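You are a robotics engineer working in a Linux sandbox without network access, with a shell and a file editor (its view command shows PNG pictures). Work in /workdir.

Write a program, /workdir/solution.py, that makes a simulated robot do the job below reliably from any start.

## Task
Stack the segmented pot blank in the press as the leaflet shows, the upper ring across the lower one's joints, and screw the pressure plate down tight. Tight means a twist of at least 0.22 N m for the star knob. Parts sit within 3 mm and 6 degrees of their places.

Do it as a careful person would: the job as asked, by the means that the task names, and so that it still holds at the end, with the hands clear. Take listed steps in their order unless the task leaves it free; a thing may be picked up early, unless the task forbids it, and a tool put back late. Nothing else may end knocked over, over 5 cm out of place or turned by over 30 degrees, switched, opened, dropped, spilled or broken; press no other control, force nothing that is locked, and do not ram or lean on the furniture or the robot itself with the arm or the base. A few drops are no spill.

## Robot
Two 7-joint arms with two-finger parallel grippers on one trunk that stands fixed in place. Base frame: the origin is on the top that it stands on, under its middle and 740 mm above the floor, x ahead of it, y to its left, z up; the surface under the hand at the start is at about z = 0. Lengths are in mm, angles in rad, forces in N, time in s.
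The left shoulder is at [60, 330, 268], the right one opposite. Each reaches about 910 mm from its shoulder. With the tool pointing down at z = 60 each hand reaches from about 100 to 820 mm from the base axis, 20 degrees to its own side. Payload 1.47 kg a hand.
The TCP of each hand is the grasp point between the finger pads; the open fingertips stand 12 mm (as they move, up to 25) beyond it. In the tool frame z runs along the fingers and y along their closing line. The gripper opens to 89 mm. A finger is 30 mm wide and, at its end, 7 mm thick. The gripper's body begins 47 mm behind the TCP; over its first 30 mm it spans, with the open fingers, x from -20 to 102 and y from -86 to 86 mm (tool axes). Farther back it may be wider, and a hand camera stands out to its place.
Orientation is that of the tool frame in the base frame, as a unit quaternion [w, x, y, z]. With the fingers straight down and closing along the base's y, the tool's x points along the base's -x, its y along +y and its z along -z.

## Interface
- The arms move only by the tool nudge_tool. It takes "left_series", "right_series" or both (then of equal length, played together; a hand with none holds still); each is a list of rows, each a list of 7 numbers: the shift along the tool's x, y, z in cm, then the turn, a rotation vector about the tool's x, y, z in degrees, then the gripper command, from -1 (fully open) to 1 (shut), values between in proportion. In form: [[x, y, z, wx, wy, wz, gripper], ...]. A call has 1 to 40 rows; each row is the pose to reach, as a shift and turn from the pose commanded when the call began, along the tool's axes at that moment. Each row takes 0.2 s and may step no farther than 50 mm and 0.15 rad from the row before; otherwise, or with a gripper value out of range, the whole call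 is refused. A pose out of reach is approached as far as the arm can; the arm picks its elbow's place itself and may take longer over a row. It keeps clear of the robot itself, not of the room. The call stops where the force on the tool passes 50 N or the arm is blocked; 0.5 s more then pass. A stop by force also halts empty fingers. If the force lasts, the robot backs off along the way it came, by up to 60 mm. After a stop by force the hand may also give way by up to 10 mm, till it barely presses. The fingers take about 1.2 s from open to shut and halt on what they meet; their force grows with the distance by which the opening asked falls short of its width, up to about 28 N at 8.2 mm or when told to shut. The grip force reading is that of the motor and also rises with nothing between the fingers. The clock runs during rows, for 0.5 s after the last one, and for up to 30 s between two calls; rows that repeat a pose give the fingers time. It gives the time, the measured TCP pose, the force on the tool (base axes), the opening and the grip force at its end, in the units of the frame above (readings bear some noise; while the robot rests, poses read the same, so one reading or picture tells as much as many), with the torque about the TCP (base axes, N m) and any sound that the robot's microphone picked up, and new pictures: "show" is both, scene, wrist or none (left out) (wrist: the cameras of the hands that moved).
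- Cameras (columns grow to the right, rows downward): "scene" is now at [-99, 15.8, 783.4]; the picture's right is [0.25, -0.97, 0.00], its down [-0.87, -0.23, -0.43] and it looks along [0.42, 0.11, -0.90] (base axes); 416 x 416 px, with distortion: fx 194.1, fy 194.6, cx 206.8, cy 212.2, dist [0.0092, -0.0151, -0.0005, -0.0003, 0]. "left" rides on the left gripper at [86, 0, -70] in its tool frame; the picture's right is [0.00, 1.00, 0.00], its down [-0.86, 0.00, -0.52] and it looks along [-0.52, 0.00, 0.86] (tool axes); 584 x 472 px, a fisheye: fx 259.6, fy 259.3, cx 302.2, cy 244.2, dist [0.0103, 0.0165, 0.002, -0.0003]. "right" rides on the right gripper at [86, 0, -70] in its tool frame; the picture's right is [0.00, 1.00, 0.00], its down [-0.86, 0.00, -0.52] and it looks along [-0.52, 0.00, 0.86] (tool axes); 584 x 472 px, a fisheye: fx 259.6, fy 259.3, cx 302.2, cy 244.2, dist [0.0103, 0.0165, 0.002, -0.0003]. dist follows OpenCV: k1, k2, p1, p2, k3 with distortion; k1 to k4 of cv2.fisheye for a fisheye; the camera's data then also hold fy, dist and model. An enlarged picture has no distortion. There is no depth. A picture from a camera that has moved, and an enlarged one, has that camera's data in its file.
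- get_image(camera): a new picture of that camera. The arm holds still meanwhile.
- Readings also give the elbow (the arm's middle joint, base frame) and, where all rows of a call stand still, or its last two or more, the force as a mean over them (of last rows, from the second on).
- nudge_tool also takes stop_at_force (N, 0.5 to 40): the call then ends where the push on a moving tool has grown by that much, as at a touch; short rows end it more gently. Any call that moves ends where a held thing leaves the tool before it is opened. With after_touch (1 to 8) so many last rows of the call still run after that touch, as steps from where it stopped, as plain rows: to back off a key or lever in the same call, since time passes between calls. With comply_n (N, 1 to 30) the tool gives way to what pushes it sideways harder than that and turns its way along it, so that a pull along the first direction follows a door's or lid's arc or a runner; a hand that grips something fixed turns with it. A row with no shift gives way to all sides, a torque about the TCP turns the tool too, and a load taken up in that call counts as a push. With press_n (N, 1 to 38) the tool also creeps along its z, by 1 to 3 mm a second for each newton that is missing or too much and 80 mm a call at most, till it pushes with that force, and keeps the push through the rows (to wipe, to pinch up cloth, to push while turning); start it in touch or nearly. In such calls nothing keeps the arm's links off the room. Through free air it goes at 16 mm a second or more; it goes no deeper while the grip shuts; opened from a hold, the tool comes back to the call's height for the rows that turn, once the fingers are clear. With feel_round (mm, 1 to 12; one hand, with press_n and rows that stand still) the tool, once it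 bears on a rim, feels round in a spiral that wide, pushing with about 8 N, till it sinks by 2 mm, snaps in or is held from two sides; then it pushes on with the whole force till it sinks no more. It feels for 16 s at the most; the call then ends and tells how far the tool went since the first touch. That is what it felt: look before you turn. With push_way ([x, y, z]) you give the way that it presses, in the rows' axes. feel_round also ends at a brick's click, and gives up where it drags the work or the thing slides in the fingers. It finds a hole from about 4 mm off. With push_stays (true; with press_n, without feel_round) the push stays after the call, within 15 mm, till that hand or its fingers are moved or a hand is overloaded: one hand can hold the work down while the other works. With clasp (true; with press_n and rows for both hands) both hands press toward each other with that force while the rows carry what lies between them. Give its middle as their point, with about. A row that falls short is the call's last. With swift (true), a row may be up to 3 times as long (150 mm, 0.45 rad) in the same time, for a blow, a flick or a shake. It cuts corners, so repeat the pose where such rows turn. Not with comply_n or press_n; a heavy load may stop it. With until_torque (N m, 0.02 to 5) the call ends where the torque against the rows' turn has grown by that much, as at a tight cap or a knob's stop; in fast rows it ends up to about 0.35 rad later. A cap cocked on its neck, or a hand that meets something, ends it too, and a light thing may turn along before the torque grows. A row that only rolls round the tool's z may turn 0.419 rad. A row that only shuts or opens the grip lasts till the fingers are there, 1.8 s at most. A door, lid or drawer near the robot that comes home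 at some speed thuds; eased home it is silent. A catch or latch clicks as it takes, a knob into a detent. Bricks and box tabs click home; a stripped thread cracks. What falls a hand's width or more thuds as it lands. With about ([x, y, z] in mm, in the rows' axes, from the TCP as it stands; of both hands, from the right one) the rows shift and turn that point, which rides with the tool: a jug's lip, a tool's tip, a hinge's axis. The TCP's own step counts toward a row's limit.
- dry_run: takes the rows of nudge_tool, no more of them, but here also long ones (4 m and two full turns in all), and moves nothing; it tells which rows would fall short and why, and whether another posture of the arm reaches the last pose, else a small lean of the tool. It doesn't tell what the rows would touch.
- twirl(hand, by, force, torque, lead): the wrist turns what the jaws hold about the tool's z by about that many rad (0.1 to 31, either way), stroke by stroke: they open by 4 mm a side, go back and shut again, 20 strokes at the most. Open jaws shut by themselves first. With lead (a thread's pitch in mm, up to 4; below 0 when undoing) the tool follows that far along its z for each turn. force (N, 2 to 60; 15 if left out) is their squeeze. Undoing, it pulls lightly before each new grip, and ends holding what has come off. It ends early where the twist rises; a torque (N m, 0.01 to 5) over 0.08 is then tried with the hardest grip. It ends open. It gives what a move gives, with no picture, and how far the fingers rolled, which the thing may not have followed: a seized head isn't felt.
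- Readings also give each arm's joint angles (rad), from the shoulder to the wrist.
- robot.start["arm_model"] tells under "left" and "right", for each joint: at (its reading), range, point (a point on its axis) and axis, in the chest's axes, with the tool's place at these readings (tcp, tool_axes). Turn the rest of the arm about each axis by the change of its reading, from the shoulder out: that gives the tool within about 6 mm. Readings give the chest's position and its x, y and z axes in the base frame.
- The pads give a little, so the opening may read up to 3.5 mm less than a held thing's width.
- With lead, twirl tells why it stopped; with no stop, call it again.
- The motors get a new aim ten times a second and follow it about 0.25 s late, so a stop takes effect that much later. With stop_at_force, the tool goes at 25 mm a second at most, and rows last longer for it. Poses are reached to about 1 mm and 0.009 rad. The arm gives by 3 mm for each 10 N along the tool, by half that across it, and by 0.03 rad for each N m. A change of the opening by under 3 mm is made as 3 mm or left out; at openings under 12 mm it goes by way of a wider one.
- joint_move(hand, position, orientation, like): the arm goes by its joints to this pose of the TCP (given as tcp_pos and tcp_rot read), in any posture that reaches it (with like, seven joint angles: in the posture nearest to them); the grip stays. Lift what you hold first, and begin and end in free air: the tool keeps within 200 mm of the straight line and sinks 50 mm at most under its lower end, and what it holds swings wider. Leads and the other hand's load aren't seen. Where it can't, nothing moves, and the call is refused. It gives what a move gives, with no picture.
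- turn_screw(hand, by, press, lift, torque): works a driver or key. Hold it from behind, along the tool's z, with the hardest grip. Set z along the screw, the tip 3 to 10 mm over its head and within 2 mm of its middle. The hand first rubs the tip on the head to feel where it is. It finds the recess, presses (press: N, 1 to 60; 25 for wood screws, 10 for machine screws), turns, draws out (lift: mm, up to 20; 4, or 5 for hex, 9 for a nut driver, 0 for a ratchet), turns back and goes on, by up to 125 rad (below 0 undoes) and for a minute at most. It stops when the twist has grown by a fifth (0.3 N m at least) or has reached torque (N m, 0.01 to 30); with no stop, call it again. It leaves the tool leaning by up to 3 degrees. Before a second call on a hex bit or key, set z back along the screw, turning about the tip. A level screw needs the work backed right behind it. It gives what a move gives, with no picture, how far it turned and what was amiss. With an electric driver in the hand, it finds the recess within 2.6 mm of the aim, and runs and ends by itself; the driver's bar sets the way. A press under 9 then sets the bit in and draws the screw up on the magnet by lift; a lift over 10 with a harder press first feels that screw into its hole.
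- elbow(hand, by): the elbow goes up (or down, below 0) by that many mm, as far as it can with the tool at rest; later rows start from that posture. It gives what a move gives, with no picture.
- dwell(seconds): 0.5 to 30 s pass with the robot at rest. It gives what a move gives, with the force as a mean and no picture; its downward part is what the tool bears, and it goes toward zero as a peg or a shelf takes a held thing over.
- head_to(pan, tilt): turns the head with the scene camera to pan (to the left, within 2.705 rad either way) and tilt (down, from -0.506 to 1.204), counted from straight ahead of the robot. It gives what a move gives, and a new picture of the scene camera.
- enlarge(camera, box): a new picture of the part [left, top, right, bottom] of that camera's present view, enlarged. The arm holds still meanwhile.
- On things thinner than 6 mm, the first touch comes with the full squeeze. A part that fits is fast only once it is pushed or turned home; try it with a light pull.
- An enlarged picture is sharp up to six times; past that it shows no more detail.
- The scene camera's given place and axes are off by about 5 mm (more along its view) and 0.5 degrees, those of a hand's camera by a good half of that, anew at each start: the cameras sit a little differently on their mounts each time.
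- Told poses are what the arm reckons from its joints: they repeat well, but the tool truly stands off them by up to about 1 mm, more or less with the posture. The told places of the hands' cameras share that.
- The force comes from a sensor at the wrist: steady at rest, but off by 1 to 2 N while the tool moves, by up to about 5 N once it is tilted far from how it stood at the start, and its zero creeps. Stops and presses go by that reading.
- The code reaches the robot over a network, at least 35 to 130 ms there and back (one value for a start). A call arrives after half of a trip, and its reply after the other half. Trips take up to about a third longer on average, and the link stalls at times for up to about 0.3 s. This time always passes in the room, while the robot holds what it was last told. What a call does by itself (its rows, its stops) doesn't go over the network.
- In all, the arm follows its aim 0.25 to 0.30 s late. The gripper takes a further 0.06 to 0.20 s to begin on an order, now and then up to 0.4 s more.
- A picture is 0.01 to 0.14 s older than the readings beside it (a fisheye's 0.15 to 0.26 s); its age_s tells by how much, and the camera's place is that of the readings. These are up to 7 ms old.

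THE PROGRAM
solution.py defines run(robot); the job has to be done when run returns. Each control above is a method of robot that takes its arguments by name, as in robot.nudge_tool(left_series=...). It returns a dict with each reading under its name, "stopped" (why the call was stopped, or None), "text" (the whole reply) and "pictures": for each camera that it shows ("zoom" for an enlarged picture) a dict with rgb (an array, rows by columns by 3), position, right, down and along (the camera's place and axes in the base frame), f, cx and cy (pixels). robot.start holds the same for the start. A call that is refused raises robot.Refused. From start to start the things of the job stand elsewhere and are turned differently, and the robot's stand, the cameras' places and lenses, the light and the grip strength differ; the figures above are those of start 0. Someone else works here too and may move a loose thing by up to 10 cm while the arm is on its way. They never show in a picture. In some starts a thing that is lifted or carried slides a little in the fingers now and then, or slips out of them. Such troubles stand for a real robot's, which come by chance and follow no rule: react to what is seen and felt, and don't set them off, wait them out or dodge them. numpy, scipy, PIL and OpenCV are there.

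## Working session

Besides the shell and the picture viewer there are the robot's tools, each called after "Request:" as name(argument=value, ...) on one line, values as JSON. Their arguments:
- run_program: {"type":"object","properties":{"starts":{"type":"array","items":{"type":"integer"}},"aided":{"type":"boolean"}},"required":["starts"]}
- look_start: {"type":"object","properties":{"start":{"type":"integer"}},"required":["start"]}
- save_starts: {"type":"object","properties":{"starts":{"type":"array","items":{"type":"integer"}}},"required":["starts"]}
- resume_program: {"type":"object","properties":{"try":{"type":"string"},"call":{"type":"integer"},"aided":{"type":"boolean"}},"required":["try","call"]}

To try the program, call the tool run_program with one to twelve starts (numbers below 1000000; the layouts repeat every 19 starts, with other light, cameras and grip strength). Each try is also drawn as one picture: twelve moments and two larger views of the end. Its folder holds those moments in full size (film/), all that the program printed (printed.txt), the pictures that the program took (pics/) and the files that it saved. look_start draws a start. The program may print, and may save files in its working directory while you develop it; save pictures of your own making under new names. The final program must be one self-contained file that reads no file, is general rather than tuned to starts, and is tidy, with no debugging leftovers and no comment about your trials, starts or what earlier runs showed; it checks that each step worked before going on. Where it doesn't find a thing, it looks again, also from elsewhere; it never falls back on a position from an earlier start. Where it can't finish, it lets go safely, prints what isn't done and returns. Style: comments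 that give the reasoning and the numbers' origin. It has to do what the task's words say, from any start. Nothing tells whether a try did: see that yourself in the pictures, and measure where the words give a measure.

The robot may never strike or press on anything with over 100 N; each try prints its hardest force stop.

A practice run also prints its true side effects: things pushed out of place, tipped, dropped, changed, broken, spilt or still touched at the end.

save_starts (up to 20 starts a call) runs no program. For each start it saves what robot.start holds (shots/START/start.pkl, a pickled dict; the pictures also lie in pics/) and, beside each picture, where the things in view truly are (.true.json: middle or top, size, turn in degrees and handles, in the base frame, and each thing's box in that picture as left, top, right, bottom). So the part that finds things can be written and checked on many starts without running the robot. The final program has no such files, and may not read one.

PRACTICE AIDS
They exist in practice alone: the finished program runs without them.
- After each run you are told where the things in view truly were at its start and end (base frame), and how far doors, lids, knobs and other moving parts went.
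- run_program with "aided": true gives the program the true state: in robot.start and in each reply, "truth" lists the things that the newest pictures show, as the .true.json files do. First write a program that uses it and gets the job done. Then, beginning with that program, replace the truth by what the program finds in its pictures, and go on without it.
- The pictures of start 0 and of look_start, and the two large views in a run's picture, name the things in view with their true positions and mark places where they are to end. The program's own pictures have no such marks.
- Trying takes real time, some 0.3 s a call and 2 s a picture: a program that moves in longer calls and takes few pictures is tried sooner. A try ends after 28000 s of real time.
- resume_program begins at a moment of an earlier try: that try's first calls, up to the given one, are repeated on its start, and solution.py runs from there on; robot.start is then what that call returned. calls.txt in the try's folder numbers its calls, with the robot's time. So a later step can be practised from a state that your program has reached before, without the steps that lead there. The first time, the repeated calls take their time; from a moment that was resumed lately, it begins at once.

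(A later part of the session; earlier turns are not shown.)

Request:
run_program(starts=[2,4,18,8,12,13])

```text
start 2: the program ran to its end; ended at 1920 s after 1094 calls; force stops 0; side effects: none; picture: runs/028_start2/film.png
truly, at the start (base frame, mm): walnut segment middle [304.0, -84.0, 11.0], turned 117.0 degrees; walnut segment middle [563.0, -582.0, 11.0], turned -36.0 degrees; maple segment middle [213.0, -268.0, 11.0], turned 130.0 degrees; maple segment middle [115.0, -567.0, 11.0], turned -121.0 degrees; padauk segment middle [205.0, -731.0, 11.0], turned 95.0 degrees; padauk segment middle [202.0, 39.0, 11.0], turned 18.0 degrees; walnut segment middle [360.0, -604.0, 11.0], turned -68.0 degrees; walnut segment middle [195.0, -439.0, 11.0], turned 143.0 degrees; maple segment middle [64.0, -127.0, 11.0], turned -56.0 degrees; maple segment middle [477.0, -547.0, 11.0], turned 99.0 degrees; padauk segment middle [442.0, 80.0, 11.0], turned -8.0 degrees; padauk segment middle [194.0, -171.0, 11.0], turned -160.0 degrees; pressure plate middle [340.0, -725.0, 16.0], turned 90.0 degrees; star knob middle [361.0, 155.0, 12.0], turned 108.0 degrees; leaflet middle [578.0, -265.0, 133.0], turned -95.0 degrees; steel spike middle [410.0, 340.0, 52.0], turned 90.0 degrees
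truly, at the end (base frame, mm): walnut segment middle [300.0, -310.0, 29.0], turned -90.0 degrees; walnut segment middle [400.0, -311.0, 29.0], turned 90.0 degrees; maple segment middle [350.0, -360.0, 51.0], turned 0.0 degrees; maple segment middle [325.0, -353.0, 29.0], turned -30.0 degrees; padauk segment middle [395.0, -336.0, 51.0], turned 60.0 degrees; padauk segment middle [375.0, -353.0, 29.0], turned 30.0 degrees; walnut segment middle [394.0, -285.0, 51.0], turned 120.0 degrees; walnut segment middle [306.0, -335.0, 51.0], turned -60.0 degrees; maple segment middle [376.0, -267.0, 29.0], turned 150.0 degrees; maple segment middle [349.0, -258.0, 51.0], turned -179.0 degrees; padauk segment middle [324.0, -267.0, 29.0], turned -150.0 degrees; padauk segment middle [306.0, -285.0, 51.0], turned -120.0 degrees; pressure plate middle [349.0, -310.0, 78.0], turned -105.0 degrees; star knob middle [350.0, -310.0, 106.0], turned -41.0 degrees; cork guard middle [275.0, 445.0, 12.0], turned 90.0 degrees
At the second maple segment of the lower ring: the maple slipped out of the fingers.
At the first walnut segment of the upper ring: the walnut slipped out of the fingers.
At the pressure plate: the plate slipped out of the fingers.
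At the pressure plate: no plate is to be found.
At the pressure plate: the plate slipped out of the fingers.
The first walnut segment of the upper ring is out of place.
The second walnut segment of the upper ring is out of place.
The second maple segment of the upper ring is out of place.
The second padauk segment of the upper ring is out of place.
At the pressure plate: the plate slipped out of the fingers.
The blank is stacked and the knob is tight.

start 4: the program ran to its end; ended at 1137 s after 687 calls; force stops 0; side effects: none; picture: runs/028_start4/film.png
truly, at the start (base frame, mm): walnut segment middle [522.0, 453.0, 11.0], turned -128.0 degrees; walnut segment middle [200.0, -13.0, 11.0], turned 22.0 degrees; maple segment middle [121.0, 417.0, 11.0], turned 158.0 degrees; maple segment middle [174.0, -135.0, 11.0], turned 75.0 degrees; padauk segment middle [151.0, 87.0, 11.0], turned 21.0 degrees; padauk segment middle [367.0, 302.0, 11.0], turned -100.0 degrees; walnut segment middle [276.0, -217.0, 11.0], turned -16.0 degrees; walnut segment middle [449.0, -169.0, 11.0], turned -146.0 degrees; maple segment middle [280.0, 408.0, 11.0], turned 153.0 degrees; maple segment middle [388.0, -82.0, 11.0], turned -28.0 degrees; padauk segment middle [484.0, 201.0, 11.0], turned -80.0 degrees; padauk segment middle [200.0, 191.0, 11.0], turned 74.0 degrees; pressure plate middle [340.0, -369.0, 16.0], turned -72.0 degrees; star knob middle [400.0, 460.0, 12.0], turned -157.0 degrees; leaflet middle [625.0, 74.0, 133.0], turned -88.0 degrees
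truly, at the end (base frame, mm): walnut segment middle [400.0, 91.0, 29.0], turned 90.0 degrees; walnut segment middle [395.0, 115.0, 51.0], turned 120.0 degrees; maple segment middle [351.0, 140.0, 51.0], turned 180.0 degrees; maple segment middle [376.0, 134.0, 29.0], turned 150.0 degrees; padauk segment middle [393.0, 65.0, 51.0], turned 60.0 degrees; padauk segment middle [375.0, 47.0, 29.0], turned 30.0 degrees; walnut segment middle [300.0, 91.0, 29.0], turned -90.0 degrees; walnut segment middle [306.0, 65.0, 51.0], turned -60.0 degrees; maple segment middle [351.0, 39.0, 51.0], turned 0.0 degrees; maple segment middle [324.0, 47.0, 29.0], turned -30.0 degrees; padauk segment middle [306.0, 116.0, 51.0], turned -120.0 degrees; padauk segment middle [326.0, 134.0, 29.0], turned -150.0 degrees; pressure plate middle [350.0, 90.0, 78.0], turned 29.0 degrees; star knob middle [350.0, 90.0, 106.0], turned -27.0 degrees; cork guard middle [275.0, 735.0, 12.0], turned 90.0 degrees; cork guard middle [275.0, 790.0, 12.0], turned 90.0 degrees
At the first maple segment of the upper ring: the maple has shifted too far in the fingers.
At the second maple segment of the upper ring: the left arm may not go down to the maple.
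At the second maple segment of the upper ring: the right arm may not go there (it found no way there; nothing moved).
At the pressure plate: the plate slipped out of the fingers.
At the pressure plate: the fingers met something at the plate.
At the pressure plate: the fingers met something at the plate.
At the pressure plate: what lies there is no plate, or does not lie level.
At the pressure plate: the plate slipped out of the fingers.
At the pressure plate: the plate slipped out of the fingers.
The blank is stacked and the knob is tight.

start 18: the program ran to its end; ended at 1508 s after 791 calls; force stops 0; side effects: press plate was dropped, not set down; picture: runs/028_start18/film.png
truly, at the start (base frame, mm): walnut segment middle [426.0, 363.0, 11.0], turned 49.0 degrees; walnut segment middle [312.0, -98.0, 11.0], turned -163.0 degrees; maple segment middle [356.0, 530.0, 11.0], turned -120.0 degrees; maple segment middle [108.0, -130.0, 11.0], turned 91.0 degrees; padauk segment middle [336.0, 4.0, 11.0], turned -132.0 degrees; padauk segment middle [256.0, 618.0, 11.0], turned -51.0 degrees; walnut segment middle [89.0, 119.0, 11.0], turned -51.0 degrees; walnut segment middle [473.0, -46.0, 11.0], turned 147.0 degrees; maple segment middle [190.0, 514.0, 11.0], turned 125.0 degrees; maple segment middle [570.0, -31.0, 11.0], turned 70.0 degrees; padauk segment middle [486.0, 562.0, 11.0], turned 12.0 degrees; padauk segment middle [176.0, 252.0, 11.0], turned -104.0 degrees; pressure plate middle [392.0, -274.0, 16.0], turned 152.0 degrees; star knob middle [342.0, 424.0, 12.0], turned 102.0 degrees; leaflet middle [602.0, 239.0, 133.0], turned -91.0 degrees
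truly, at the end (base frame, mm): walnut segment middle [300.0, 190.0, 29.0], turned -90.0 degrees; walnut segment middle [394.0, 216.0, 51.0], turned 120.0 degrees; maple segment middle [375.0, 234.0, 29.0], turned 150.0 degrees; maple segment middle [325.0, 147.0, 29.0], turned -30.0 degrees; padauk segment middle [325.0, 234.0, 29.0], turned -150.0 degrees; padauk segment middle [306.0, 216.0, 51.0], turned -120.0 degrees; walnut segment middle [306.0, 165.0, 51.0], turned -60.0 degrees; walnut segment middle [400.0, 190.0, 29.0], turned 90.0 degrees; maple segment middle [351.0, 140.0, 51.0], turned 0.0 degrees; maple segment middle [350.0, 242.0, 51.0], turned -180.0 degrees; padauk segment middle [375.0, 147.0, 29.0], turned 30.0 degrees; padauk segment middle [395.0, 165.0, 51.0], turned 60.0 degrees; pressure plate middle [350.0, 191.0, 78.0], turned -179.0 degrees; star knob middle [350.0, 190.0, 106.0], turned 108.0 degrees; cork guard middle [275.0, 835.0, 12.0], turned 90.0 degrees; steel spike middle [410.0, 840.0, 52.0], turned 90.0 degrees
At the pressure plate: the plate slipped out of the fingers.
At the pressure plate: the plate slipped out of the fingers.
At the pressure plate: the plate slipped out of the fingers.
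The blank is stacked and the knob is tight.

start 8: the program ran to its end; ended at 1390 s after 742 calls; force stops 0; side effects: none; picture: runs/028_start8/film.png
truly, at the start (base frame, mm): walnut segment middle [478.0, 433.0, 11.0], turned -73.0 degrees; walnut segment middle [519.0, -169.0, 11.0], turned 126.0 degrees; maple segment middle [208.0, 172.0, 11.0], turned -145.0 degrees; maple segment middle [190.0, -19.0, 11.0], turned -136.0 degrees; padauk segment middle [347.0, -79.0, 11.0], turned 81.0 degrees; padauk segment middle [393.0, 435.0, 11.0], turned 25.0 degrees; walnut segment middle [206.0, -181.0, 11.0], turned -149.0 degrees; walnut segment middle [420.0, -270.0, 11.0], turned -25.0 degrees; maple segment middle [292.0, 284.0, 11.0], turned 54.0 degrees; maple segment middle [436.0, -103.0, 11.0], turned -76.0 degrees; padauk segment middle [180.0, 295.0, 11.0], turned -75.0 degrees; padauk segment middle [433.0, 253.0, 11.0], turned 18.0 degrees; pressure plate middle [279.0, -344.0, 16.0], turned -151.0 degrees; star knob middle [279.0, 446.0, 12.0], turned -25.0 degrees; leaflet middle [613.0, 161.0, 133.0], turned -92.0 degrees
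truly, at the end (base frame, mm): walnut segment middle [300.0, 91.0, 29.0], turned -90.0 degrees; walnut segment middle [394.0, 116.0, 51.0], turned 120.0 degrees; maple segment middle [350.0, 40.0, 51.0], turned 0.0 degrees; maple segment middle [325.0, 47.0, 29.0], turned -30.0 degrees; padauk segment middle [326.0, 134.0, 29.0], turned -150.0 degrees; padauk segment middle [375.0, 46.0, 29.0], turned 30.0 degrees; walnut segment middle [307.0, 65.0, 51.0], turned -61.0 degrees; walnut segment middle [400.0, 90.0, 29.0], turned 90.0 degrees; maple segment middle [350.0, 141.0, 51.0], turned 180.0 degrees; maple segment middle [376.0, 134.0, 29.0], turned 150.0 degrees; padauk segment middle [395.0, 65.0, 51.0], turned 60.0 degrees; padauk segment middle [306.0, 115.0, 51.0], turned -120.0 degrees; pressure plate middle [351.0, 91.0, 78.0], turned 162.0 degrees; star knob middle [350.0, 90.0, 106.0], turned -89.0 degrees; cork guard middle [275.0, 735.0, 12.0], turned 90.0 degrees; cork guard middle [275.0, 790.0, 12.0], turned 90.0 degrees
At the pressure plate: the plate slipped out of the fingers.
At the pressure plate: the fingers met something at the plate.
At the pressure plate: the fingers met something at the plate.
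At the pressure plate: the fingers met something at the plate.
At the pressure plate: the fingers met something at the plate.
At the pressure plate: what lies there is no plate, or does not lie level.
At the pressure plate: the plate slipped out of the fingers.
At the pressure plate: the plate slipped out of the fingers.
The blank is stacked and the knob is tight.

start 12: the program ran to its end; ended at 1428 s after 792 calls; force stops 0; side effects: none; picture: runs/028_start12/film.png
truly, at the start (base frame, mm): walnut segment middle [163.0, 263.0, 11.0], turned 10.0 degrees; walnut segment middle [434.0, -184.0, 11.0], turned -54.0 degrees; maple segment middle [214.0, 126.0, 11.0], turned -88.0 degrees; maple segment middle [276.0, -340.0, 11.0], turned -70.0 degrees; padauk segment middle [300.0, -239.0, 11.0], turned -7.0 degrees; padauk segment middle [421.0, 157.0, 11.0], turned 130.0 degrees; walnut segment middle [268.0, -147.0, 11.0], turned 119.0 degrees; walnut segment middle [190.0, -266.0, 11.0], turned 55.0 degrees; maple segment middle [311.0, 142.0, 11.0], turned 59.0 degrees; maple segment middle [135.0, 2.0, 11.0], turned -122.0 degrees; padauk segment middle [79.0, 114.0, 11.0], turned 33.0 degrees; padauk segment middle [293.0, 417.0, 11.0], turned -172.0 degrees; pressure plate middle [456.0, -439.0, 16.0], turned -109.0 degrees; star knob middle [372.0, 270.0, 12.0], turned 74.0 degrees; leaflet middle [621.0, -79.0, 133.0], turned -92.0 degrees
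truly, at the end (base frame, mm): walnut segment middle [306.0, -35.0, 51.0], turned -60.0 degrees; walnut segment middle [395.0, 15.0, 51.0], turned 120.0 degrees; maple segment middle [325.0, -54.0, 29.0], turned -30.0 degrees; maple segment middle [350.0, -61.0, 51.0], turned 0.0 degrees; padauk segment middle [307.0, 16.0, 51.0], turned -120.0 degrees; padauk segment middle [376.0, -53.0, 29.0], turned 30.0 degrees; walnut segment middle [400.0, -10.0, 29.0], turned 90.0 degrees; walnut segment middle [300.0, -10.0, 29.0], turned -90.0 degrees; maple segment middle [376.0, 33.0, 29.0], turned 150.0 degrees; maple segment middle [351.0, 40.0, 51.0], turned -180.0 degrees; padauk segment middle [394.0, -35.0, 51.0], turned 60.0 degrees; padauk segment middle [325.0, 34.0, 29.0], turned -150.0 degrees; pressure plate middle [350.0, -9.0, 78.0], turned -65.0 degrees; star knob middle [350.0, -10.0, 106.0], turned 3.0 degrees; cork guard middle [275.0, 745.0, 12.0], turned 90.0 degrees; cork guard middle [275.0, 690.0, 12.0], turned 90.0 degrees
At the pressure plate: the plate slipped out of the fingers.
At the pressure plate: the plate slipped out of the fingers.
At the pressure plate: the plate slipped out of the fingers.
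At the pressure plate: the plate slipped out of the fingers.
The blank is stacked and the knob is tight.

start 13: the program ran to its end; ended at 1570 s after 879 calls; force stops 0; side effects: none; picture: runs/028_start13/film.png
truly, at the start (base frame, mm): walnut segment middle [220.0, 170.0, 11.0], turned -151.0 degrees; walnut segment middle [76.0, -196.0, 11.0], turned -149.0 degrees; maple segment middle [177.0, 398.0, 11.0], turned 67.0 degrees; maple segment middle [17.0, -105.0, 11.0], turned -115.0 degrees; padauk segment middle [352.0, -199.0, 11.0], turned 33.0 degrees; padauk segment middle [116.0, 189.0, 11.0], turned -122.0 degrees; walnut segment middle [144.0, -113.0, 11.0], turned -71.0 degrees; walnut segment middle [347.0, -115.0, 11.0], turned 67.0 degrees; maple segment middle [346.0, 301.0, 11.0], turned -178.0 degrees; maple segment middle [375.0, 217.0, 11.0], turned -104.0 degrees; padauk segment middle [437.0, 297.0, 11.0], turned 83.0 degrees; padauk segment middle [139.0, 10.0, 11.0], turned 8.0 degrees; pressure plate middle [270.0, -444.0, 16.0], turned -36.0 degrees; star knob middle [431.0, 515.0, 12.0], turned -123.0 degrees; leaflet middle [555.0, 2.0, 133.0], turned -90.0 degrees
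truly, at the end (base frame, mm): walnut segment middle [344.0, 65.0, 51.0], turned 120.0 degrees; walnut segment middle [256.0, 15.0, 51.0], turned -60.0 degrees; maple segment middle [301.0, 90.0, 51.0], turned -180.0 degrees; maple segment middle [300.0, -11.0, 51.0], turned 0.0 degrees; padauk segment middle [274.0, 83.0, 29.0], turned -150.0 degrees; padauk segment middle [344.0, 15.0, 51.0], turned 59.0 degrees; walnut segment middle [250.0, 40.0, 29.0], turned -90.0 degrees; walnut segment middle [350.0, 41.0, 29.0], turned 90.0 degrees; maple segment middle [325.0, 84.0, 29.0], turned 150.0 degrees; maple segment middle [274.0, -3.0, 29.0], turned -30.0 degrees; padauk segment middle [324.0, -4.0, 29.0], turned 30.0 degrees; padauk segment middle [256.0, 65.0, 51.0], turned -120.0 degrees; pressure plate middle [300.0, 39.0, 78.0], turned 76.0 degrees; star knob middle [300.0, 40.0, 106.0], turned 83.0 degrees; drilled spike block middle [360.0, 750.0, 14.0], turned -90.0 degrees
At the pressure plate: the plate slipped out of the fingers.
At the pressure plate: the fingers met something at the plate.
At the pressure plate: the fingers met something at the plate.
At the pressure plate: the fingers met something at the plate.
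At the pressure plate: the fingers met something at the plate.
At the pressure plate: what lies there is no plate, or does not lie level.
At the pressure plate: the plate slipped out of the fingers.
At the pressure plate: the plate slipped out of the fingers.
At the pressure plate: the plate does not go down on the ring.
The blank is stacked and the knob is tight.
```

```bash
cd /workdir; for s in 4 8 13 2; do echo "=== $s"; grep -A400 'DROP' runs/028_start$s/debug.txt | grep -v 'stray?\|REFUSED\|parked\|twirl\|review\|  press' | cut -c1-170 | head -48; done
```

```text
=== 4
698 DROP 159.38 pressure plate
700 PRINT At the pressure plate: the plate slipped out of the fingers.
745 FILL pressure plate
754 pick plate right <5.24 0.00 0.00 8.00> 57.00 0.00 (384.6 -65.1 0.0 | 0.0 -0.0 0.0) 2.40
760 STOP nudge_tool stopped in row 6 (right hand): F 6 <[384.6 -64.8 47.9] [-1.0 -0.6 1.6]>
761 STOP nudge_tool stopped in row 2 (right hand): F 2 <[384.9 -64.7 47.6] [-0.8 0.4 1.7]>
761 PRINT At the pressure plate: the fingers met something at the plate.
762 FILL pressure plate
766 pick plate right <4.19 0.00 0.00 8.00> 57.00 0.00 (388.2 -65.9 0.0 | 0.0 -0.0 0.0) 2.34
770 STOP nudge_tool stopped in row 6 (right hand): F 6 <[388.2 -65.5 47.6] [-0.5 -0.1 0.8]>
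772 STOP nudge_tool stopped in row 2 (right hand): F 2 <[388.1 -65.5 47.7] [-0.6 -0.1 0.5]>
772 PRINT At the pressure plate: the fingers met something at the plate.
773 FILL pressure plate
779 pick plate right <1.05 0.00 0.00 8.00> 57.00 0.00 (387.0 -66.1 0.0 | 0.0 -0.0 0.0) 1.63
792 stray plate [387.0 -66.1 0.0] (386.4 -64.7 8.9 | 8.3 2.8 -39.0)
792 PRINT At the pressure plate: what lies there is no plate, or does not lie level.
808 pick plate right <2.24 0.00 0.00 8.00> 57.00 0.13 (386.0 -64.3 8.9 | 8.3 2.8 -39.0) 3.00
815 gripped 39.20 [-0.1 -0.4 -0.1] [-0.2 0.2 0.5]
822 STOP nudge_tool stopped in row 9 (right hand): F 9 <[360.1 -169.6 42.0] [-0.9 0.0 0.6]>
824 STOP nudge_tool stopped in row 3 (right hand): F 3 <[360.2 -169.5 42.0] [-0.9 -0.1 0.3]>
824 put aside (360.0 -169.7 0.0 | 0.0 0.0 -38.8) [0.2 0.2 -0.4]
843 FILL pressure plate
852 pick plate right <5.24 0.00 0.00 8.00> 57.00 0.00 (361.3 -169.1 -0.0 | -0.0 -0.0 0.0) 3.08
861 gripped 39.20 [0.1 -0.0 -0.0] [-1.0 -0.4 1.6]
865 DROP 162.40 pressure plate
866 PRINT At the pressure plate: the plate slipped out of the fingers.
869 FILL pressure plate
875 pick plate right <5.24 0.00 0.00 8.00> 57.00 0.00 (368.4 -71.2 -0.0 | -0.0 0.0 -0.0) 3.06
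883 gripped 39.60 [-0.1 -0.2 -0.0] [-0.4 0.3 0.3]
885 STOP joint_move stopped (right hand): the held thing left the tool 0 <[368.4 -71.6 103.3] [-0.6 0.0 -0.2]>
885 PRINT At the pressure plate: the plate slipped out of the fingers.
889 FILL pressure plate
894 pick plate right <5.24 0.00 0.00 8.00> 57.00 0.00 (367.8 -71.4 -0.0 | -0.0 -0.0 0.0) 3.03
903 gripped 39.20 [-0.3 -0.7 -0.0] [-0.3 0.1 0.3]
912 line up pressure plate slid (-0.1 0.2 -0.6 | 0.3 -0.1 -0.0) 1.82
917 on rod [0.3 -0.0 42.7] -3.34 [-0.5 0.1 -1.1]
922 STOP nudge_tool stopped in row 7 (right hand): F 7 <[350.3 91.3 104.5] [-0.7 0.0 0.3]>
923 down [0.3 -0.0 -0.5] [-1.5 0.7 3.5]
925 FILL star knob
937 pick knob left <2.09 0.00 0.00 8.00> 61.00 0.50 (398.5 460.3 -0.0 | -0.0 -0.0 22.1) 2.50
947 gripped 43.60 [-0.6 0.6 0.3] [0.1 0.5 0.1]
954 line up star knob slid (-0.0 -0.2 0.7 | 0.4 0.0 0.0) 1.98
960 on rod [0.8 -0.8 10.6] -3.42 [2.2 -1.5 -0.6]
961 STOP nudge_tool stopped in row 2 (left hand): F 6 <[351.3 89.1 137.2] [-0.1 0.3 0.5]>
961 thread [0.8 -1.3 9.8] [-0.1 0.3 0.5]
1137 PRINT The blank is stacked and the knob is tight.
=== 8
549 DROP 144.18 pressure plate
550 PRINT At the pressure plate: the plate slipped out of the fingers.
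559 FILL pressure plate
566 pick plate left <5.24 0.00 0.00 8.00> 57.00 0.00 (330.0 -66.9 -0.0 | 0.0 -0.0 -0.0) 2.17
571 STOP nudge_tool stopped in row 6 (left hand): F 6 <[330.7 -67.5 46.0] [-0.7 -0.6 1.6]>
572 STOP nudge_tool stopped in row 1 (left hand): F 1 <[330.6 -67.2 46.0] [-0.7 -0.7 1.7]>
572 PRINT At the pressure plate: the fingers met something at the plate.
573 FILL pressure plate
577 pick plate left <4.19 0.00 0.00 8.00> 57.00 0.00 (333.5 -66.9 -0.0 | 0.0 0.0 0.0) 2.34
583 STOP nudge_tool stopped in row 5 (left hand): F 5 <[333.1 -67.2 45.9] [-0.2 -0.4 1.0]>
584 STOP nudge_tool stopped in row 1 (left hand): F 1 <[333.2 -67.3 45.9] [-0.2 -0.2 1.1]>
584 PRINT At the pressure plate: the fingers met something at the plate.
585 FILL pressure plate
591 pick plate left <1.05 0.00 0.00 8.00> 57.00 0.00 (332.2 -68.1 -0.0 | 0.0 -0.0 0.0) 1.73
596 STOP nudge_tool stopped in row 6 (left hand): F 6 <[331.8 -68.1 45.7] [-0.3 -0.3 0.4]>
597 STOP nudge_tool stopped in row 1 (left hand): F 1 <[332.1 -68.2 45.6] [-0.4 -0.2 0.7]>
597 PRINT At the pressure plate: the fingers met something at the plate.
598 FILL pressure plate
612 pick plate right <1.05 0.00 0.00 8.00> 57.00 0.50 (333.0 -69.3 -0.0 | 0.0 -0.0 0.0) 1.71
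617 STOP nudge_tool stopped in row 6 (right hand): F 6 <[332.9 -69.3 46.0] [0.0 -0.7 1.3]>
618 STOP nudge_tool stopped in row 1 (right hand): F 1 <[332.9 -69.3 46.0] [-0.1 -0.4 1.9]>
618 PRINT At the pressure plate: the fingers met something at the plate.
619 FILL pressure plate
623 pick plate right <2.09 0.00 0.00 8.00> 57.00 0.00 (332.7 -69.1 -0.0 | 0.0 -0.0 0.0) 1.67
638 stray plate [332.7 -69.1 0.0] (332.7 -67.4 8.7 | 5.9 -7.1 96.6)
638 PRINT At the pressure plate: what lies there is no plate, or does not lie level.
651 pick plate right <-0.15 0.00 0.00 8.00> 57.00 0.12 (332.7 -67.2 8.8 | 5.9 -7.1 96.6) 3.24
658 gripped 38.90 [0.1 -0.2 0.2] [0.5 -0.6 0.6]
665 STOP nudge_tool stopped in row 8 (right hand): F 9 <[329.8 -175.6 42.3] [0.6 -0.5 0.1]>
666 STOP nudge_tool stopped in row 3 (right hand): F 3 <[329.8 -175.6 42.3] [0.4 -0.2 1.0]>
666 put aside (330.0 -175.2 0.0 | 0.0 -0.0 97.0) [-0.2 -0.4 -0.1]
686 FILL pressure plate
693 pick plate right <1.05 0.00 0.00 8.00> 57.00 0.00 (329.9 -175.6 -0.0 | 0.0 -0.0 0.0) 3.13
699 gripped 38.90 [-0.3 -0.0 0.2] [-0.5 -0.7 0.8]
702 DROP 148.95 pressure plate
704 PRINT At the pressure plate: the plate slipped out of the fingers.
830 stray plate [349.8 90.5 -0.0] None
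856 stray plate [320.6 -55.5 0.0] (318.7 -54.6 9.3 | 6.2 -7.6 102.4)
875 pick plate right <2.93 -0.28 0.00 8.00> 57.00 0.08 (318.6 -54.6 9.2 | 6.2 -7.6 102.4) 3.22
883 gripped 39.10 [0.1 0.4 -0.1] [-0.2 -0.5 0.6]
893 STOP nudge_tool stopped in row 9 (right hand): F 9 <[450.7 -168.2 40.4] [-0.5 -0.4 1.0]>
894 STOP nudge_tool stopped in row 2 (right hand): F 2 <[449.8 -168.6 40.6] [-0.4 -0.4 0.3]>
894 put aside (450.0 -175.2 0.0 | 0.0 -0.0 102.9) [-0.1 0.1 -0.9]
912 FILL pressure plate
919 pick plate right <1.05 0.00 0.00 8.00> 57.00 0.00 (449.6 -175.0 -0.0 | 0.0 -0.0 0.0) 3.08
925 gripped 39.10 [-0.3 -0.3 0.1] [-0.5 -0.6 1.1]
931 DROP 143.68 pressure plate
932 PRINT At the pressure plate: the plate slipped out of the fingers.
=== 13
545 DROP 153.32 pressure plate
546 PRINT At the pressure plate: the plate slipped out of the fingers.
645 FILL pressure plate
652 pick plate left <5.24 0.00 0.00 8.00> 57.00 0.00 (341.6 -112.0 0.0 | 0.0 -0.0 0.0) 2.34
658 STOP nudge_tool stopped in row 6 (left hand): F 6 <[341.8 -112.0 47.5] [0.0 -0.2 1.0]>
660 STOP nudge_tool stopped in row 2 (left hand): F 2 <[342.1 -111.7 47.5] [-0.4 -0.6 0.7]>
660 PRINT At the pressure plate: the fingers met something at the plate.
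661 FILL pressure plate
666 pick plate left <1.05 0.00 0.00 8.00> 57.00 0.00 (343.0 -113.1 -0.0 | 0.0 -0.0 -0.0) 1.71
673 STOP nudge_tool stopped in row 6 (left hand): F 6 <[342.9 -113.4 47.4] [-0.1 0.1 1.1]>
674 STOP nudge_tool stopped in row 2 (left hand): F 2 <[343.0 -113.3 47.4] [0.0 -0.5 0.9]>
674 PRINT At the pressure plate: the fingers met something at the plate.
675 FILL pressure plate
681 pick plate left <4.19 0.00 0.00 8.00> 57.00 0.00 (344.5 -113.2 -0.0 | 0.0 -0.0 -0.0) 2.19
688 STOP nudge_tool stopped in row 5 (left hand): F 5 <[345.0 -113.6 47.5] [-0.1 -0.2 1.1]>
689 STOP nudge_tool stopped in row 2 (left hand): F 2 <[344.9 -113.6 47.5] [0.6 -0.2 0.7]>
689 PRINT At the pressure plate: the fingers met something at the plate.
690 FILL pressure plate
705 pick plate right <1.05 0.00 0.00 8.00> 57.00 0.50 (343.3 -112.9 -0.0 | 0.0 0.0 0.0) 1.72
712 STOP nudge_tool stopped in row 6 (right hand): F 6 <[343.0 -113.1 47.8] [-0.4 -0.7 0.7]>
713 STOP nudge_tool stopped in row 2 (right hand): F 2 <[343.0 -113.1 47.8] [-0.6 -0.4 0.2]>
713 PRINT At the pressure plate: the fingers met something at the plate.
714 FILL pressure plate
718 pick plate right <2.09 0.00 0.00 8.00> 57.00 0.00 (341.9 -114.4 -0.0 | 0.0 0.0 0.0) 1.66
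732 stray plate [341.9 -114.4 0.0] (343.2 -111.9 9.2 | 8.3 -1.6 21.4)
732 PRINT At the pressure plate: what lies there is no plate, or does not lie level.
747 pick plate right <1.19 0.00 0.00 8.00> 57.00 0.13 (343.0 -111.7 9.3 | 8.3 -1.6 21.4) 2.98
755 gripped 40.00 [0.3 -0.1 0.1] [-0.5 0.1 -0.4]
762 STOP nudge_tool stopped in row 9 (right hand): F 9 <[300.2 -184.2 42.4] [-0.7 0.2 0.2]>
763 STOP nudge_tool stopped in row 2 (right hand): F 3 <[300.3 -184.1 42.4] [-0.2 0.1 -0.3]>
763 put aside (300.0 -184.2 0.0 | 0.0 -0.0 21.0) [0.3 0.1 -0.0]
782 FILL pressure plate
791 pick plate right <5.24 0.00 0.00 8.00> 57.00 0.15 (300.6 -184.0 -0.0 | -0.0 -0.0 0.0) 2.99
801 gripped 40.00 [-0.2 -0.0 0.4] [-0.1 0.2 -1.0]
803 DROP 136.87 pressure plate
804 PRINT At the pressure plate: the plate slipped out of the fingers.
934 stray plate [299.8 40.2 0.0] (275.7 -101.8 11.2 | 11.2 -5.7 56.4)
961 stray plate [275.8 -105.1 0.0] (276.6 -105.1 9.7 | 9.1 0.0 -3.0)
980 pick plate right <4.74 0.00 0.00 8.00> 57.00 0.13 (276.8 -105.1 9.7 | 9.1 0.0 -3.0) 3.06
989 gripped 39.70 [0.2 -0.0 -0.5] [-0.7 0.1 -0.9]
997 STOP nudge_tool stopped in row 9 (right hand): F 9 <[300.9 -184.2 41.5] [-0.7 0.5 -1.5]>
998 STOP nudge_tool stopped in row 3 (right hand): F 3 <[299.7 -184.0 41.5] [-1.0 0.4 -1.2]>
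998 put aside (300.0 -184.2 0.0 | 0.0 0.0 -2.8) [-0.3 0.2 -0.9]
1016 FILL pressure plate
1025 pick plate right <5.24 0.00 0.00 8.00> 57.00 0.19 (299.5 -184.0 -0.0 | -0.0 0.0 -0.0) 3.07
1036 gripped 39.70 [-0.4 -0.2 -0.1] [-1.2 0.3 -1.1]
1040 DROP 145.27 pressure plate
1041 PRINT At the pressure plate: the plate slipped out of the fingers.
=== 2
575 DROP 147.89 pressure plate
577 PRINT At the pressure plate: the plate slipped out of the fingers.
703 stray plate [350.6 -309.8 0.0] None
729 stray plate [430.4 -434.4 0.0] None
729 FILL pressure plate
729 PRINT At the pressure plate: no plate is to be found.
860 stray plate [350.6 -309.8 0.0] (402.6 -437.1 11.0 | 10.5 0.5 -4.4)
886 stray plate [402.6 -440.0 0.0] (402.6 -436.9 11.5 | 6.7 10.6 -110.6)
904 pick plate right <0.40 0.00 0.00 8.00> 57.00 0.14 (402.9 -436.7 11.5 | 6.7 10.6 -110.6) 3.07
910 gripped 40.00 [0.1 -0.3 -0.0] [0.5 0.0 0.3]
920 STOP nudge_tool stopped in row 9 (right hand): F 9 <[480.4 -591.9 41.6] [0.5 -0.1 -0.3]>
921 STOP nudge_tool stopped in row 3 (right hand): F 3 <[480.5 -592.0 41.6] [-0.2 0.6 0.7]>
921 put aside (480.0 -592.1 0.0 | 0.0 0.0 -111.4) [0.5 0.1 -0.8]
937 FILL pressure plate
945 pick plate right <1.05 0.00 0.00 8.00> 57.00 0.00 (480.2 -591.9 -0.0 | 0.0 -0.0 -0.0) 3.07
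954 gripped 40.00 [-0.1 0.3 0.2] [0.8 0.1 0.1]
960 DROP 141.24 pressure plate
961 PRINT At the pressure plate: the plate slipped out of the fingers.
1086 stray plate [350.6 -309.8 0.0] (411.8 -424.3 12.8 | 12.4 0.6 -5.8)
1113 stray plate [411.8 -427.7 0.0] (411.8 -424.3 13.5 | 2.8 17.6 -161.4)
1128 pick plate right <-1.88 0.28 0.00 8.00> 57.00 0.33 (411.6 -424.7 13.4 | 2.8 17.6 -161.4) 2.55
1134 gripped 40.00 [0.1 -0.1 0.3] [0.0 0.3 0.7]
1143 STOP nudge_tool stopped in row 8 (right hand): F 9 <[420.5 -586.4 41.1] [0.2 0.4 0.7]>
1144 STOP nudge_tool stopped in row 3 (right hand): F 3 <[420.1 -586.1 41.1] [-0.5 1.0 1.7]>
1144 put aside (420.0 -592.1 0.0 | 0.0 0.0 -162.8) [0.0 -0.5 -0.4]
1170 PRINT The first walnut segment of the upper ring is out of place.
1170 PRINT The second walnut segment of the upper ring is out of place.
1170 PRINT The second maple segment of the upper ring is out of place.
1170 PRINT The second padauk segment of the upper ring is out of place.
1180 pick walnut right <3.14 0.28 0 8.00> 41.00 0.20 (395.3 -279.9 40.0 | -0.0 -0.0 120.8) 2.40
1190 gripped 23.90 [0.2 0.4 -0.2] [-0.1 0.3 0.8]
1198 STOP nudge_tool stopped in row 8 (right hand): F 9 <[393.2 -116.6 38.8] [0.1 0.0 1.4]>
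1199 STOP nudge_tool stopped in row 3 (right hand): F 4 <[393.2 -116.5 38.8] [0.0 0.3 1.6]>
1199 put aside (390.0 -112.1 0.0 | 0.0 0.0 120.8) [0.6 -0.0 1.0]
1211 pick walnut right <0 0.28 0 8.00> 41.00 0.16 (302.6 -335.9 40.0 | 0.0 -0.0 -61.1) 2.69
1222 gripped 23.90 [-0.3 0.1 0.2] [0.1 0.3 0.5]
1230 STOP nudge_tool stopped in row 9 (right hand): F 9 <[302.5 -506.6 37.7] [-0.1 0.3 1.1]>
1231 STOP nudge_tool stopped in row 3 (right hand): F 3 <[302.6 -506.7 37.7] [0.1 0.3 1.2]>
1231 put aside (300.0 -502.1 0.0 | -0.0 0.0 -61.2) [0.1 -0.1 -0.1]
1244 pick maple right <3.14 0.00 0 8.00> 41.00 0.00 (345.1 -357.9 40.0 | 0.0 -0.0 14.4) 3.03
1254 gripped 23.90 [0.5 -0.6 0.0] [0.0 0.1 0.4]
1262 STOP nudge_tool stopped in row 9 (right hand): F 9 <[240.0 -591.9 38.8] [0.2 0.4 0.8]>
1263 STOP nudge_tool stopped in row 3 (right hand): F 3 <[240.1 -592.0 38.8] [0.3 0.2 1.1]>
1263 put aside (240.0 -592.1 0.0 | -0.0 0.0 14.5) [0.1 0.1 0.0]
1280 pick padauk right <1.57 0.00 -6.00 8.00> 88.00 0.00 (396.0 -330.0 40.0 | 0.0 -0.0 55.1) 2.04
1288 gripped 71.30 [0.3 -0.5 0.2] [0.2 0.1 0.7]
1297 STOP nudge_tool stopped in row 9 (right hand): F 9 <[275.3 -116.1 31.5] [0.1 -0.1 1.4]>
1298 STOP nudge_tool stopped in row 3 (right hand): F 3 <[275.0 -115.6 31.5] [-0.1 -0.1 1.5]>
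```

```bash
cd /workdir && grep -h 'pick plate' runs/01[5-9]*/debug.txt runs/02[0-7]*/debug.txt | awk '{print $NF}' | sort -n | tr '\n' ' '; echo; grep -h 'pick knob' runs/019*/debug.txt runs/02[78]*/debug.txt | awk '{print $NF}' | sort -n | tr '\n' ' '; echo; grep -B12 -A30 'does not go down' runs/028_start13/debug.txt | grep -v 'stray?' | cut -c1-170
```

```text
1.12 1.14 1.14 1.16 1.18 1.19 1.20 1.21 1.27 1.27 1.28 1.29 1.32 1.32 1.33 1.36 1.37 1.38 1.42 1.44 1.48 1.49 1.50 1.59 1.59 1.63 1.65 1.67 1.68 1.69 1.70 1.70 1.84 1.85 1.86 1.87 1.87 1.91 2.23 2.39 2.42 2.50 2.51 2.60 2.62 2.67 2.77 2.78 2.79 2.79 2.80 2.83 2.83 2.83 2.85 2.85 2.86 2.89 2.90 2.92 2.92 2.93 2.94 2.94 2.95 2.96 2.96 2.97 2.98 2.98 2.98 2.98 2.99 3.00 3.00 3.00 3.01 3.03 3.03 3.03 3.03 3.04 3.04 3.06 3.07 3.07 3.09 3.10 3.12 3.12 3.12 3.12 3.13 3.13 3.16 3.17 3.17 3.17 3.18 3.18 3.18 3.19 3.19 3.20 3.25 3.26 3.26 3.27 3.29 3.30 
1.62 1.63 1.67 1.86 1.88 1.97 2.02 2.05 2.07 2.07 2.07 2.21 2.29 2.47 2.50 2.50 2.50 2.68 2.69 2.70 2.70 2.70 2.71 2.77 2.80 2.83 2.83 2.84 2.92 2.92 2.95 2.99 3.01 3.08 3.09 3.11 3.15 3.19 3.26 3.31 3.32 3.34 
1251 FILL pressure plate
1260 pick plate right <5.24 0.00 0.00 8.00> 57.00 0.13 (300.4 -183.5 -0.0 | -0.0 -0.0 0.0) 3.10
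1268 gripped 39.70 [-0.3 0.5 0.1] [-1.0 0.6 -0.9]
1276 line up pressure plate slid (0.5 -0.4 -1.5 | 0.2 0.3 0.0) 1.78
1276     press (0.1 -0.1 0.0 | 0.0 0.0 0.0) 0.93
1279 on rod [0.3 -0.1 42.6] -3.43 [-0.6 0.4 -1.3]
1280 STOP nudge_tool stopped in row 2 (right hand): F 10 <[299.8 40.0 147.8] [-0.8 0.8 -2.0]>
1286 STOP nudge_tool stopped in row 27 (right hand): F 39 <[299.3 39.5 119.8] [-0.7 0.3 -2.1]>
1288 STOP nudge_tool stopped in row 4 (right hand): F 17 <[299.2 39.4 117.1] [-0.8 0.1 -2.4]>
1289 STOP nudge_tool stopped in row 5 (right hand): F 15 <[299.4 39.6 114.5] [-0.8 0.1 -2.6]>
1290 STOP nudge_tool stopped in row 3 (right hand): F 12 <[299.5 39.2 113.8] [-1.1 -2.0 -2.3]>
1290 down [-0.1 -0.8 7.9] [-1.1 -2.0 -2.3]
1290 PRINT At the pressure plate: the plate does not go down on the ring.
1301 STOP nudge_tool stopped in row 9 (right hand): F 9 <[360.0 325.5 42.7] [-0.6 0.1 -0.5]>
1303 STOP nudge_tool stopped in row 2 (right hand): F 2 <[359.9 325.1 42.7] [-0.7 0.4 -0.7]>
1303 put aside (360.0 325.8 -0.0 | 0.0 0.0 117.1) [0.1 0.2 -1.2]
1320     press (-0.0 -0.1 0.0 | 0.0 -0.0 -0.0) 0.80
1320 review first walnut segment of the upper ring (0.3 -0.1 -0.0 | 0.0 0.0 0.2) 2.58
1320 review second walnut segment of the upper ring (1.0 0.1 -0.0 | 0.0 0.0 -0.1) 2.52
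1320 review first maple segment of the upper ring (-0.6 0.6 0.0 | -0.0 -0.0 0.3) 3.36
1320 review second maple segment of the upper ring (-0.1 -0.6 -0.0 | -0.0 0.0 0.2) 3.23
1320 review first padauk segment of the upper ring (-0.5 0.5 -0.0 | -0.0 -0.0 -0.3) 2.62
1320 review second padauk segment of the upper ring (-0.7 0.3 -0.0 | -0.0 0.0 -0.8) 2.58
1320 FILL pressure plate
1331 parked right <-2.34 0.03 1.13 1.65 0.01 1.70 -0.01>
1336 pick plate left <1.05 0.00 0.00 8.00> 57.00 0.50 (360.1 326.5 -0.0 | 0.0 -0.0 0.0) 3.10
1342 gripped 39.70 [-0.4 0.1 -0.2] [0.3 -0.1 0.1]
1350 line up pressure plate slid (-0.3 -0.1 -1.1 | -0.2 0.1 0.0) 2.04
1350     press (0.6 0.0 -0.0 | 0.0 -0.0 -0.0) 0.93
1355 on rod [-0.5 -0.4 41.9] -4.14 [0.1 0.0 -0.9]
1359 STOP nudge_tool stopped in row 7 (left hand): F 7 <[300.4 39.4 104.4] [-0.1 0.2 0.3]>
1360 down [0.1 -0.6 -1.1] [-0.6 1.0 2.6]
1362 FILL star knob
1369 pick knob left <0.00 0.00 0.00 8.00> 61.00 0.00 (430.7 515.3 0.0 | -0.0 0.0 -2.6) 2.70
1376 gripped 43.50 [0.3 -0.1 0.3] [0.0 0.0 0.2]
1385 line up star knob slid (0.0 0.1 -0.1 | -0.1 0.0 -0.0) 2.39
1385     press (0.5 0.2 0.0 | 0.0 -0.0 -0.1) 0.93
1389 on rod [0.4 0.0 10.4] -3.57 [-0.8 -1.1 -0.1]
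1390 STOP nudge_tool stopped in row 3 (left hand): F 6 <[299.9 40.1 137.0] [-0.3 -0.4 0.0]>
1392 STOP nudge_tool stopped in row 4 (left hand): F 5 <[299.9 40.1 137.0] [0.0 -0.4 0.1]>
1392 thread [-0.2 -0.2 8.9] [0.0 -0.4 0.1]
1458 twirl 18.50 7 [0.5 0.2 3.8] 65.30
1524 twirl 15.53 6 [-0.4 -0.6 0.6] 65.30
```

```bash
cd /workdir && for r in 017 018 019 021 022 023 027 028; do echo "== $r"; grep -H 'STOP nudge' runs/${r}_*/debug.txt | awk '{for(i=1;i<=NF;i++) if($i=="F" && $(i+1)>=14) print}' | cut -c1-160; done; grep -H 'pick plate' runs/01[5-9]*/debug.txt runs/02[0-3]*/debug.txt | awk '$NF<2.75' | cut -c1-170
```

```text
== 017
== 018
runs/018_start11/debug.txt:624 STOP nudge_tool stopped in row 32 (right hand): F 39 <[350.4 -110.0 113.6] [0.2 0.4 -1.4]>
runs/018_start14/debug.txt:842 STOP nudge_tool stopped in row 39 (right hand): F 39 <[301.0 41.8 104.4] [0.5 -0.2 -0.1]>
== 019
== 021
runs/021_start3/debug.txt:1112 STOP nudge_tool stopped in row 7 (right hand): F 16 <[335.3 207.9 68.1] [-0.3 1.2 1.9]>
runs/021_start5/debug.txt:987 STOP nudge_tool stopped in row 7 (left hand): F 15 <[371.4 184.4 72.0] [1.4 1.6 1.7]>
runs/021_start5/debug.txt:1135 STOP nudge_tool stopped in row 7 (left hand): F 16 <[369.5 162.2 70.9] [-0.5 -0.5 1.9]>
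runs/021_start5/debug.txt:1287 STOP nudge_tool stopped in row 6 (left hand): F 15 <[375.5 166.7 70.6] [-0.8 -1.1 2.3]>
runs/021_start5/debug.txt:1721 STOP nudge_tool stopped in row 7 (left hand): F 16 <[376.4 175.3 71.8] [0.1 -0.3 1.0]>
== 022
== 023
== 027
runs/027_start11/debug.txt:1487 STOP nudge_tool stopped in row 32 (right hand): F 39 <[350.4 -109.7 113.4] [-0.2 0.7 -2.4]>
== 028
runs/028_start13/debug.txt:1286 STOP nudge_tool stopped in row 27 (right hand): F 39 <[299.3 39.5 119.8] [-0.7 0.3 -2.1]>
runs/028_start13/debug.txt:1288 STOP nudge_tool stopped in row 4 (right hand): F 17 <[299.2 39.4 117.1] [-0.8 0.1 -2.4]>
runs/028_start13/debug.txt:1289 STOP nudge_tool stopped in row 5 (right hand): F 15 <[299.4 39.6 114.5] [-0.8 0.1 -2.6]>
runs/023_start10/debug.txt:792 pick plate right <3.14 0.00 0.00 8.00> 57.00 0.62 (372.7 -102.5 15.3 | 13.4 -36.2 130.1) 1.48
runs/023_start10/debug.txt:803 pick plate right <4.19 0.00 0.00 8.00> 57.00 0.63 (373.2 -100.9 16.3 | 13.4 -36.2 130.1) 1.37
runs/023_start11/debug.txt:621 pick plate right <2.09 0.00 0.00 8.00> 57.00 0.00 (334.1 -268.6 0.0 | -0.0 0.0 -0.0) 1.69
runs/023_start11/debug.txt:632 pick plate right <2.09 0.00 0.00 8.00> 57.00 0.00 (334.1 -269.1 0.0 | -0.0 -0.0 -0.0) 1.67
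runs/023_start11/debug.txt:643 pick plate right <2.09 0.00 0.00 8.00> 57.00 0.10 (334.2 -269.3 0.0 | 0.0 0.0 -0.0) 1.68
runs/023_start11/debug.txt:654 pick plate right <2.09 0.00 0.00 8.00> 57.00 0.05 (334.0 -269.7 0.0 | 0.0 0.0 0.0) 1.65
runs/023_start11/debug.txt:665 pick plate right <2.09 0.00 0.00 8.00> 57.00 0.01 (334.0 -268.8 0.0 | 0.0 0.0 0.0) 1.70
runs/023_start11/debug.txt:678 pick plate right <1.05 0.00 0.00 8.00> 57.00 0.15 (335.3 -267.7 -0.0 | 0.0 -0.0 -0.0) 1.59
runs/023_start11/debug.txt:690 pick plate right <2.09 0.00 0.00 8.00> 57.00 0.04 (334.7 -267.4 -0.0 | 0.0 0.0 -0.0) 1.70
runs/023_start16/debug.txt:940 pick plate right <3.14 0.50 0.00 8.00> 57.00 0.02 (353.2 103.9 38.1 | 30.9 25.4 -81.1) 1.91
runs/023_start18/debug.txt:725 pick plate right <5.24 0.28 0.00 8.00> 57.00 0.20 (361.1 105.5 19.1 | 3.0 48.1 -165.2) 1.14
runs/023_start18/debug.txt:865 pick plate right <1.05 0.28 0.00 8.00> 57.00 0.18 (362.7 105.9 19.2 | 28.1 -20.1 69.7) 1.19
runs/023_start18/debug.txt:1006 pick plate right <2.09 0.28 0.00 8.00> 57.00 0.18 (365.6 105.8 19.3 | 32.4 -3.5 11.7) 1.18
runs/023_start18/debug.txt:1147 pick plate right <1.05 0.28 0.00 8.00> 57.00 0.20 (359.9 106.2 19.6 | 28.7 -19.1 65.7) 1.12
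runs/023_start18/debug.txt:1286 pick plate right <5.24 0.28 0.00 8.00> 57.00 0.19 (360.1 105.7 19.0 | 1.5 49.1 -169.5) 1.14
runs/023_start18/debug.txt:1429 pick plate right <2.09 0.00 0.00 8.00> 57.00 0.70 (361.4 102.4 17.3 | 10.1 -43.1 147.4) 1.63
runs/023_start18/debug.txt:1442 pick plate right <4.19 0.00 0.00 8.00> 57.00 0.67 (363.4 101.8 16.9 | 10.1 -43.1 147.4) 1.32
runs/023_start2/debug.txt:745 pick plate right <2.09 0.00 0.00 8.00> 57.00 0.41 (358.8 -391.0 42.0 | 35.5 24.8 -67.0) 2.42
runs/023_start6/debug.txt:759 pick plate right <0.00 0.50 0.00 8.00> 57.00 0.12 (315.6 -100.9 12.4 | 18.2 -32.5 100.3) 1.29
runs/023_start6/debug.txt:904 pick plate left <2.09 0.00 0.00 8.00> 57.00 0.68 (316.1 -93.2 17.4 | 9.1 48.6 -170.3) 1.50
runs/023_start6/debug.txt:915 pick plate left <1.05 0.00 0.00 8.00> 57.00 0.18 (317.3 -92.9 17.7 | 9.1 48.6 -170.3) 1.59
runs/023_start6/debug.txt:928 pick plate left <4.19 0.00 0.00 8.00> 57.00 0.18 (315.7 -92.9 17.6 | 9.1 48.6 -170.3) 1.27
```

```bash
cd /workdir && grep -n 'stopped' runs/028_start13/calls.txt | head -3; awk '$2>1276 && $2<1292' runs/028_start13/calls.txt | cut -c1-260
```

```text
794 1276.3 s dwell
795 1276.4 s get_image
796 1277.2 s nudge_tool
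797 1279.5 s nudge_tool
798 1280.5 s nudge_tool
799 1286.6 s nudge_tool
800 1288.0 s nudge_tool
801 1289.6 s nudge_tool
802 1290.8 s nudge_tool
803 1291.8 s nudge_tool
```

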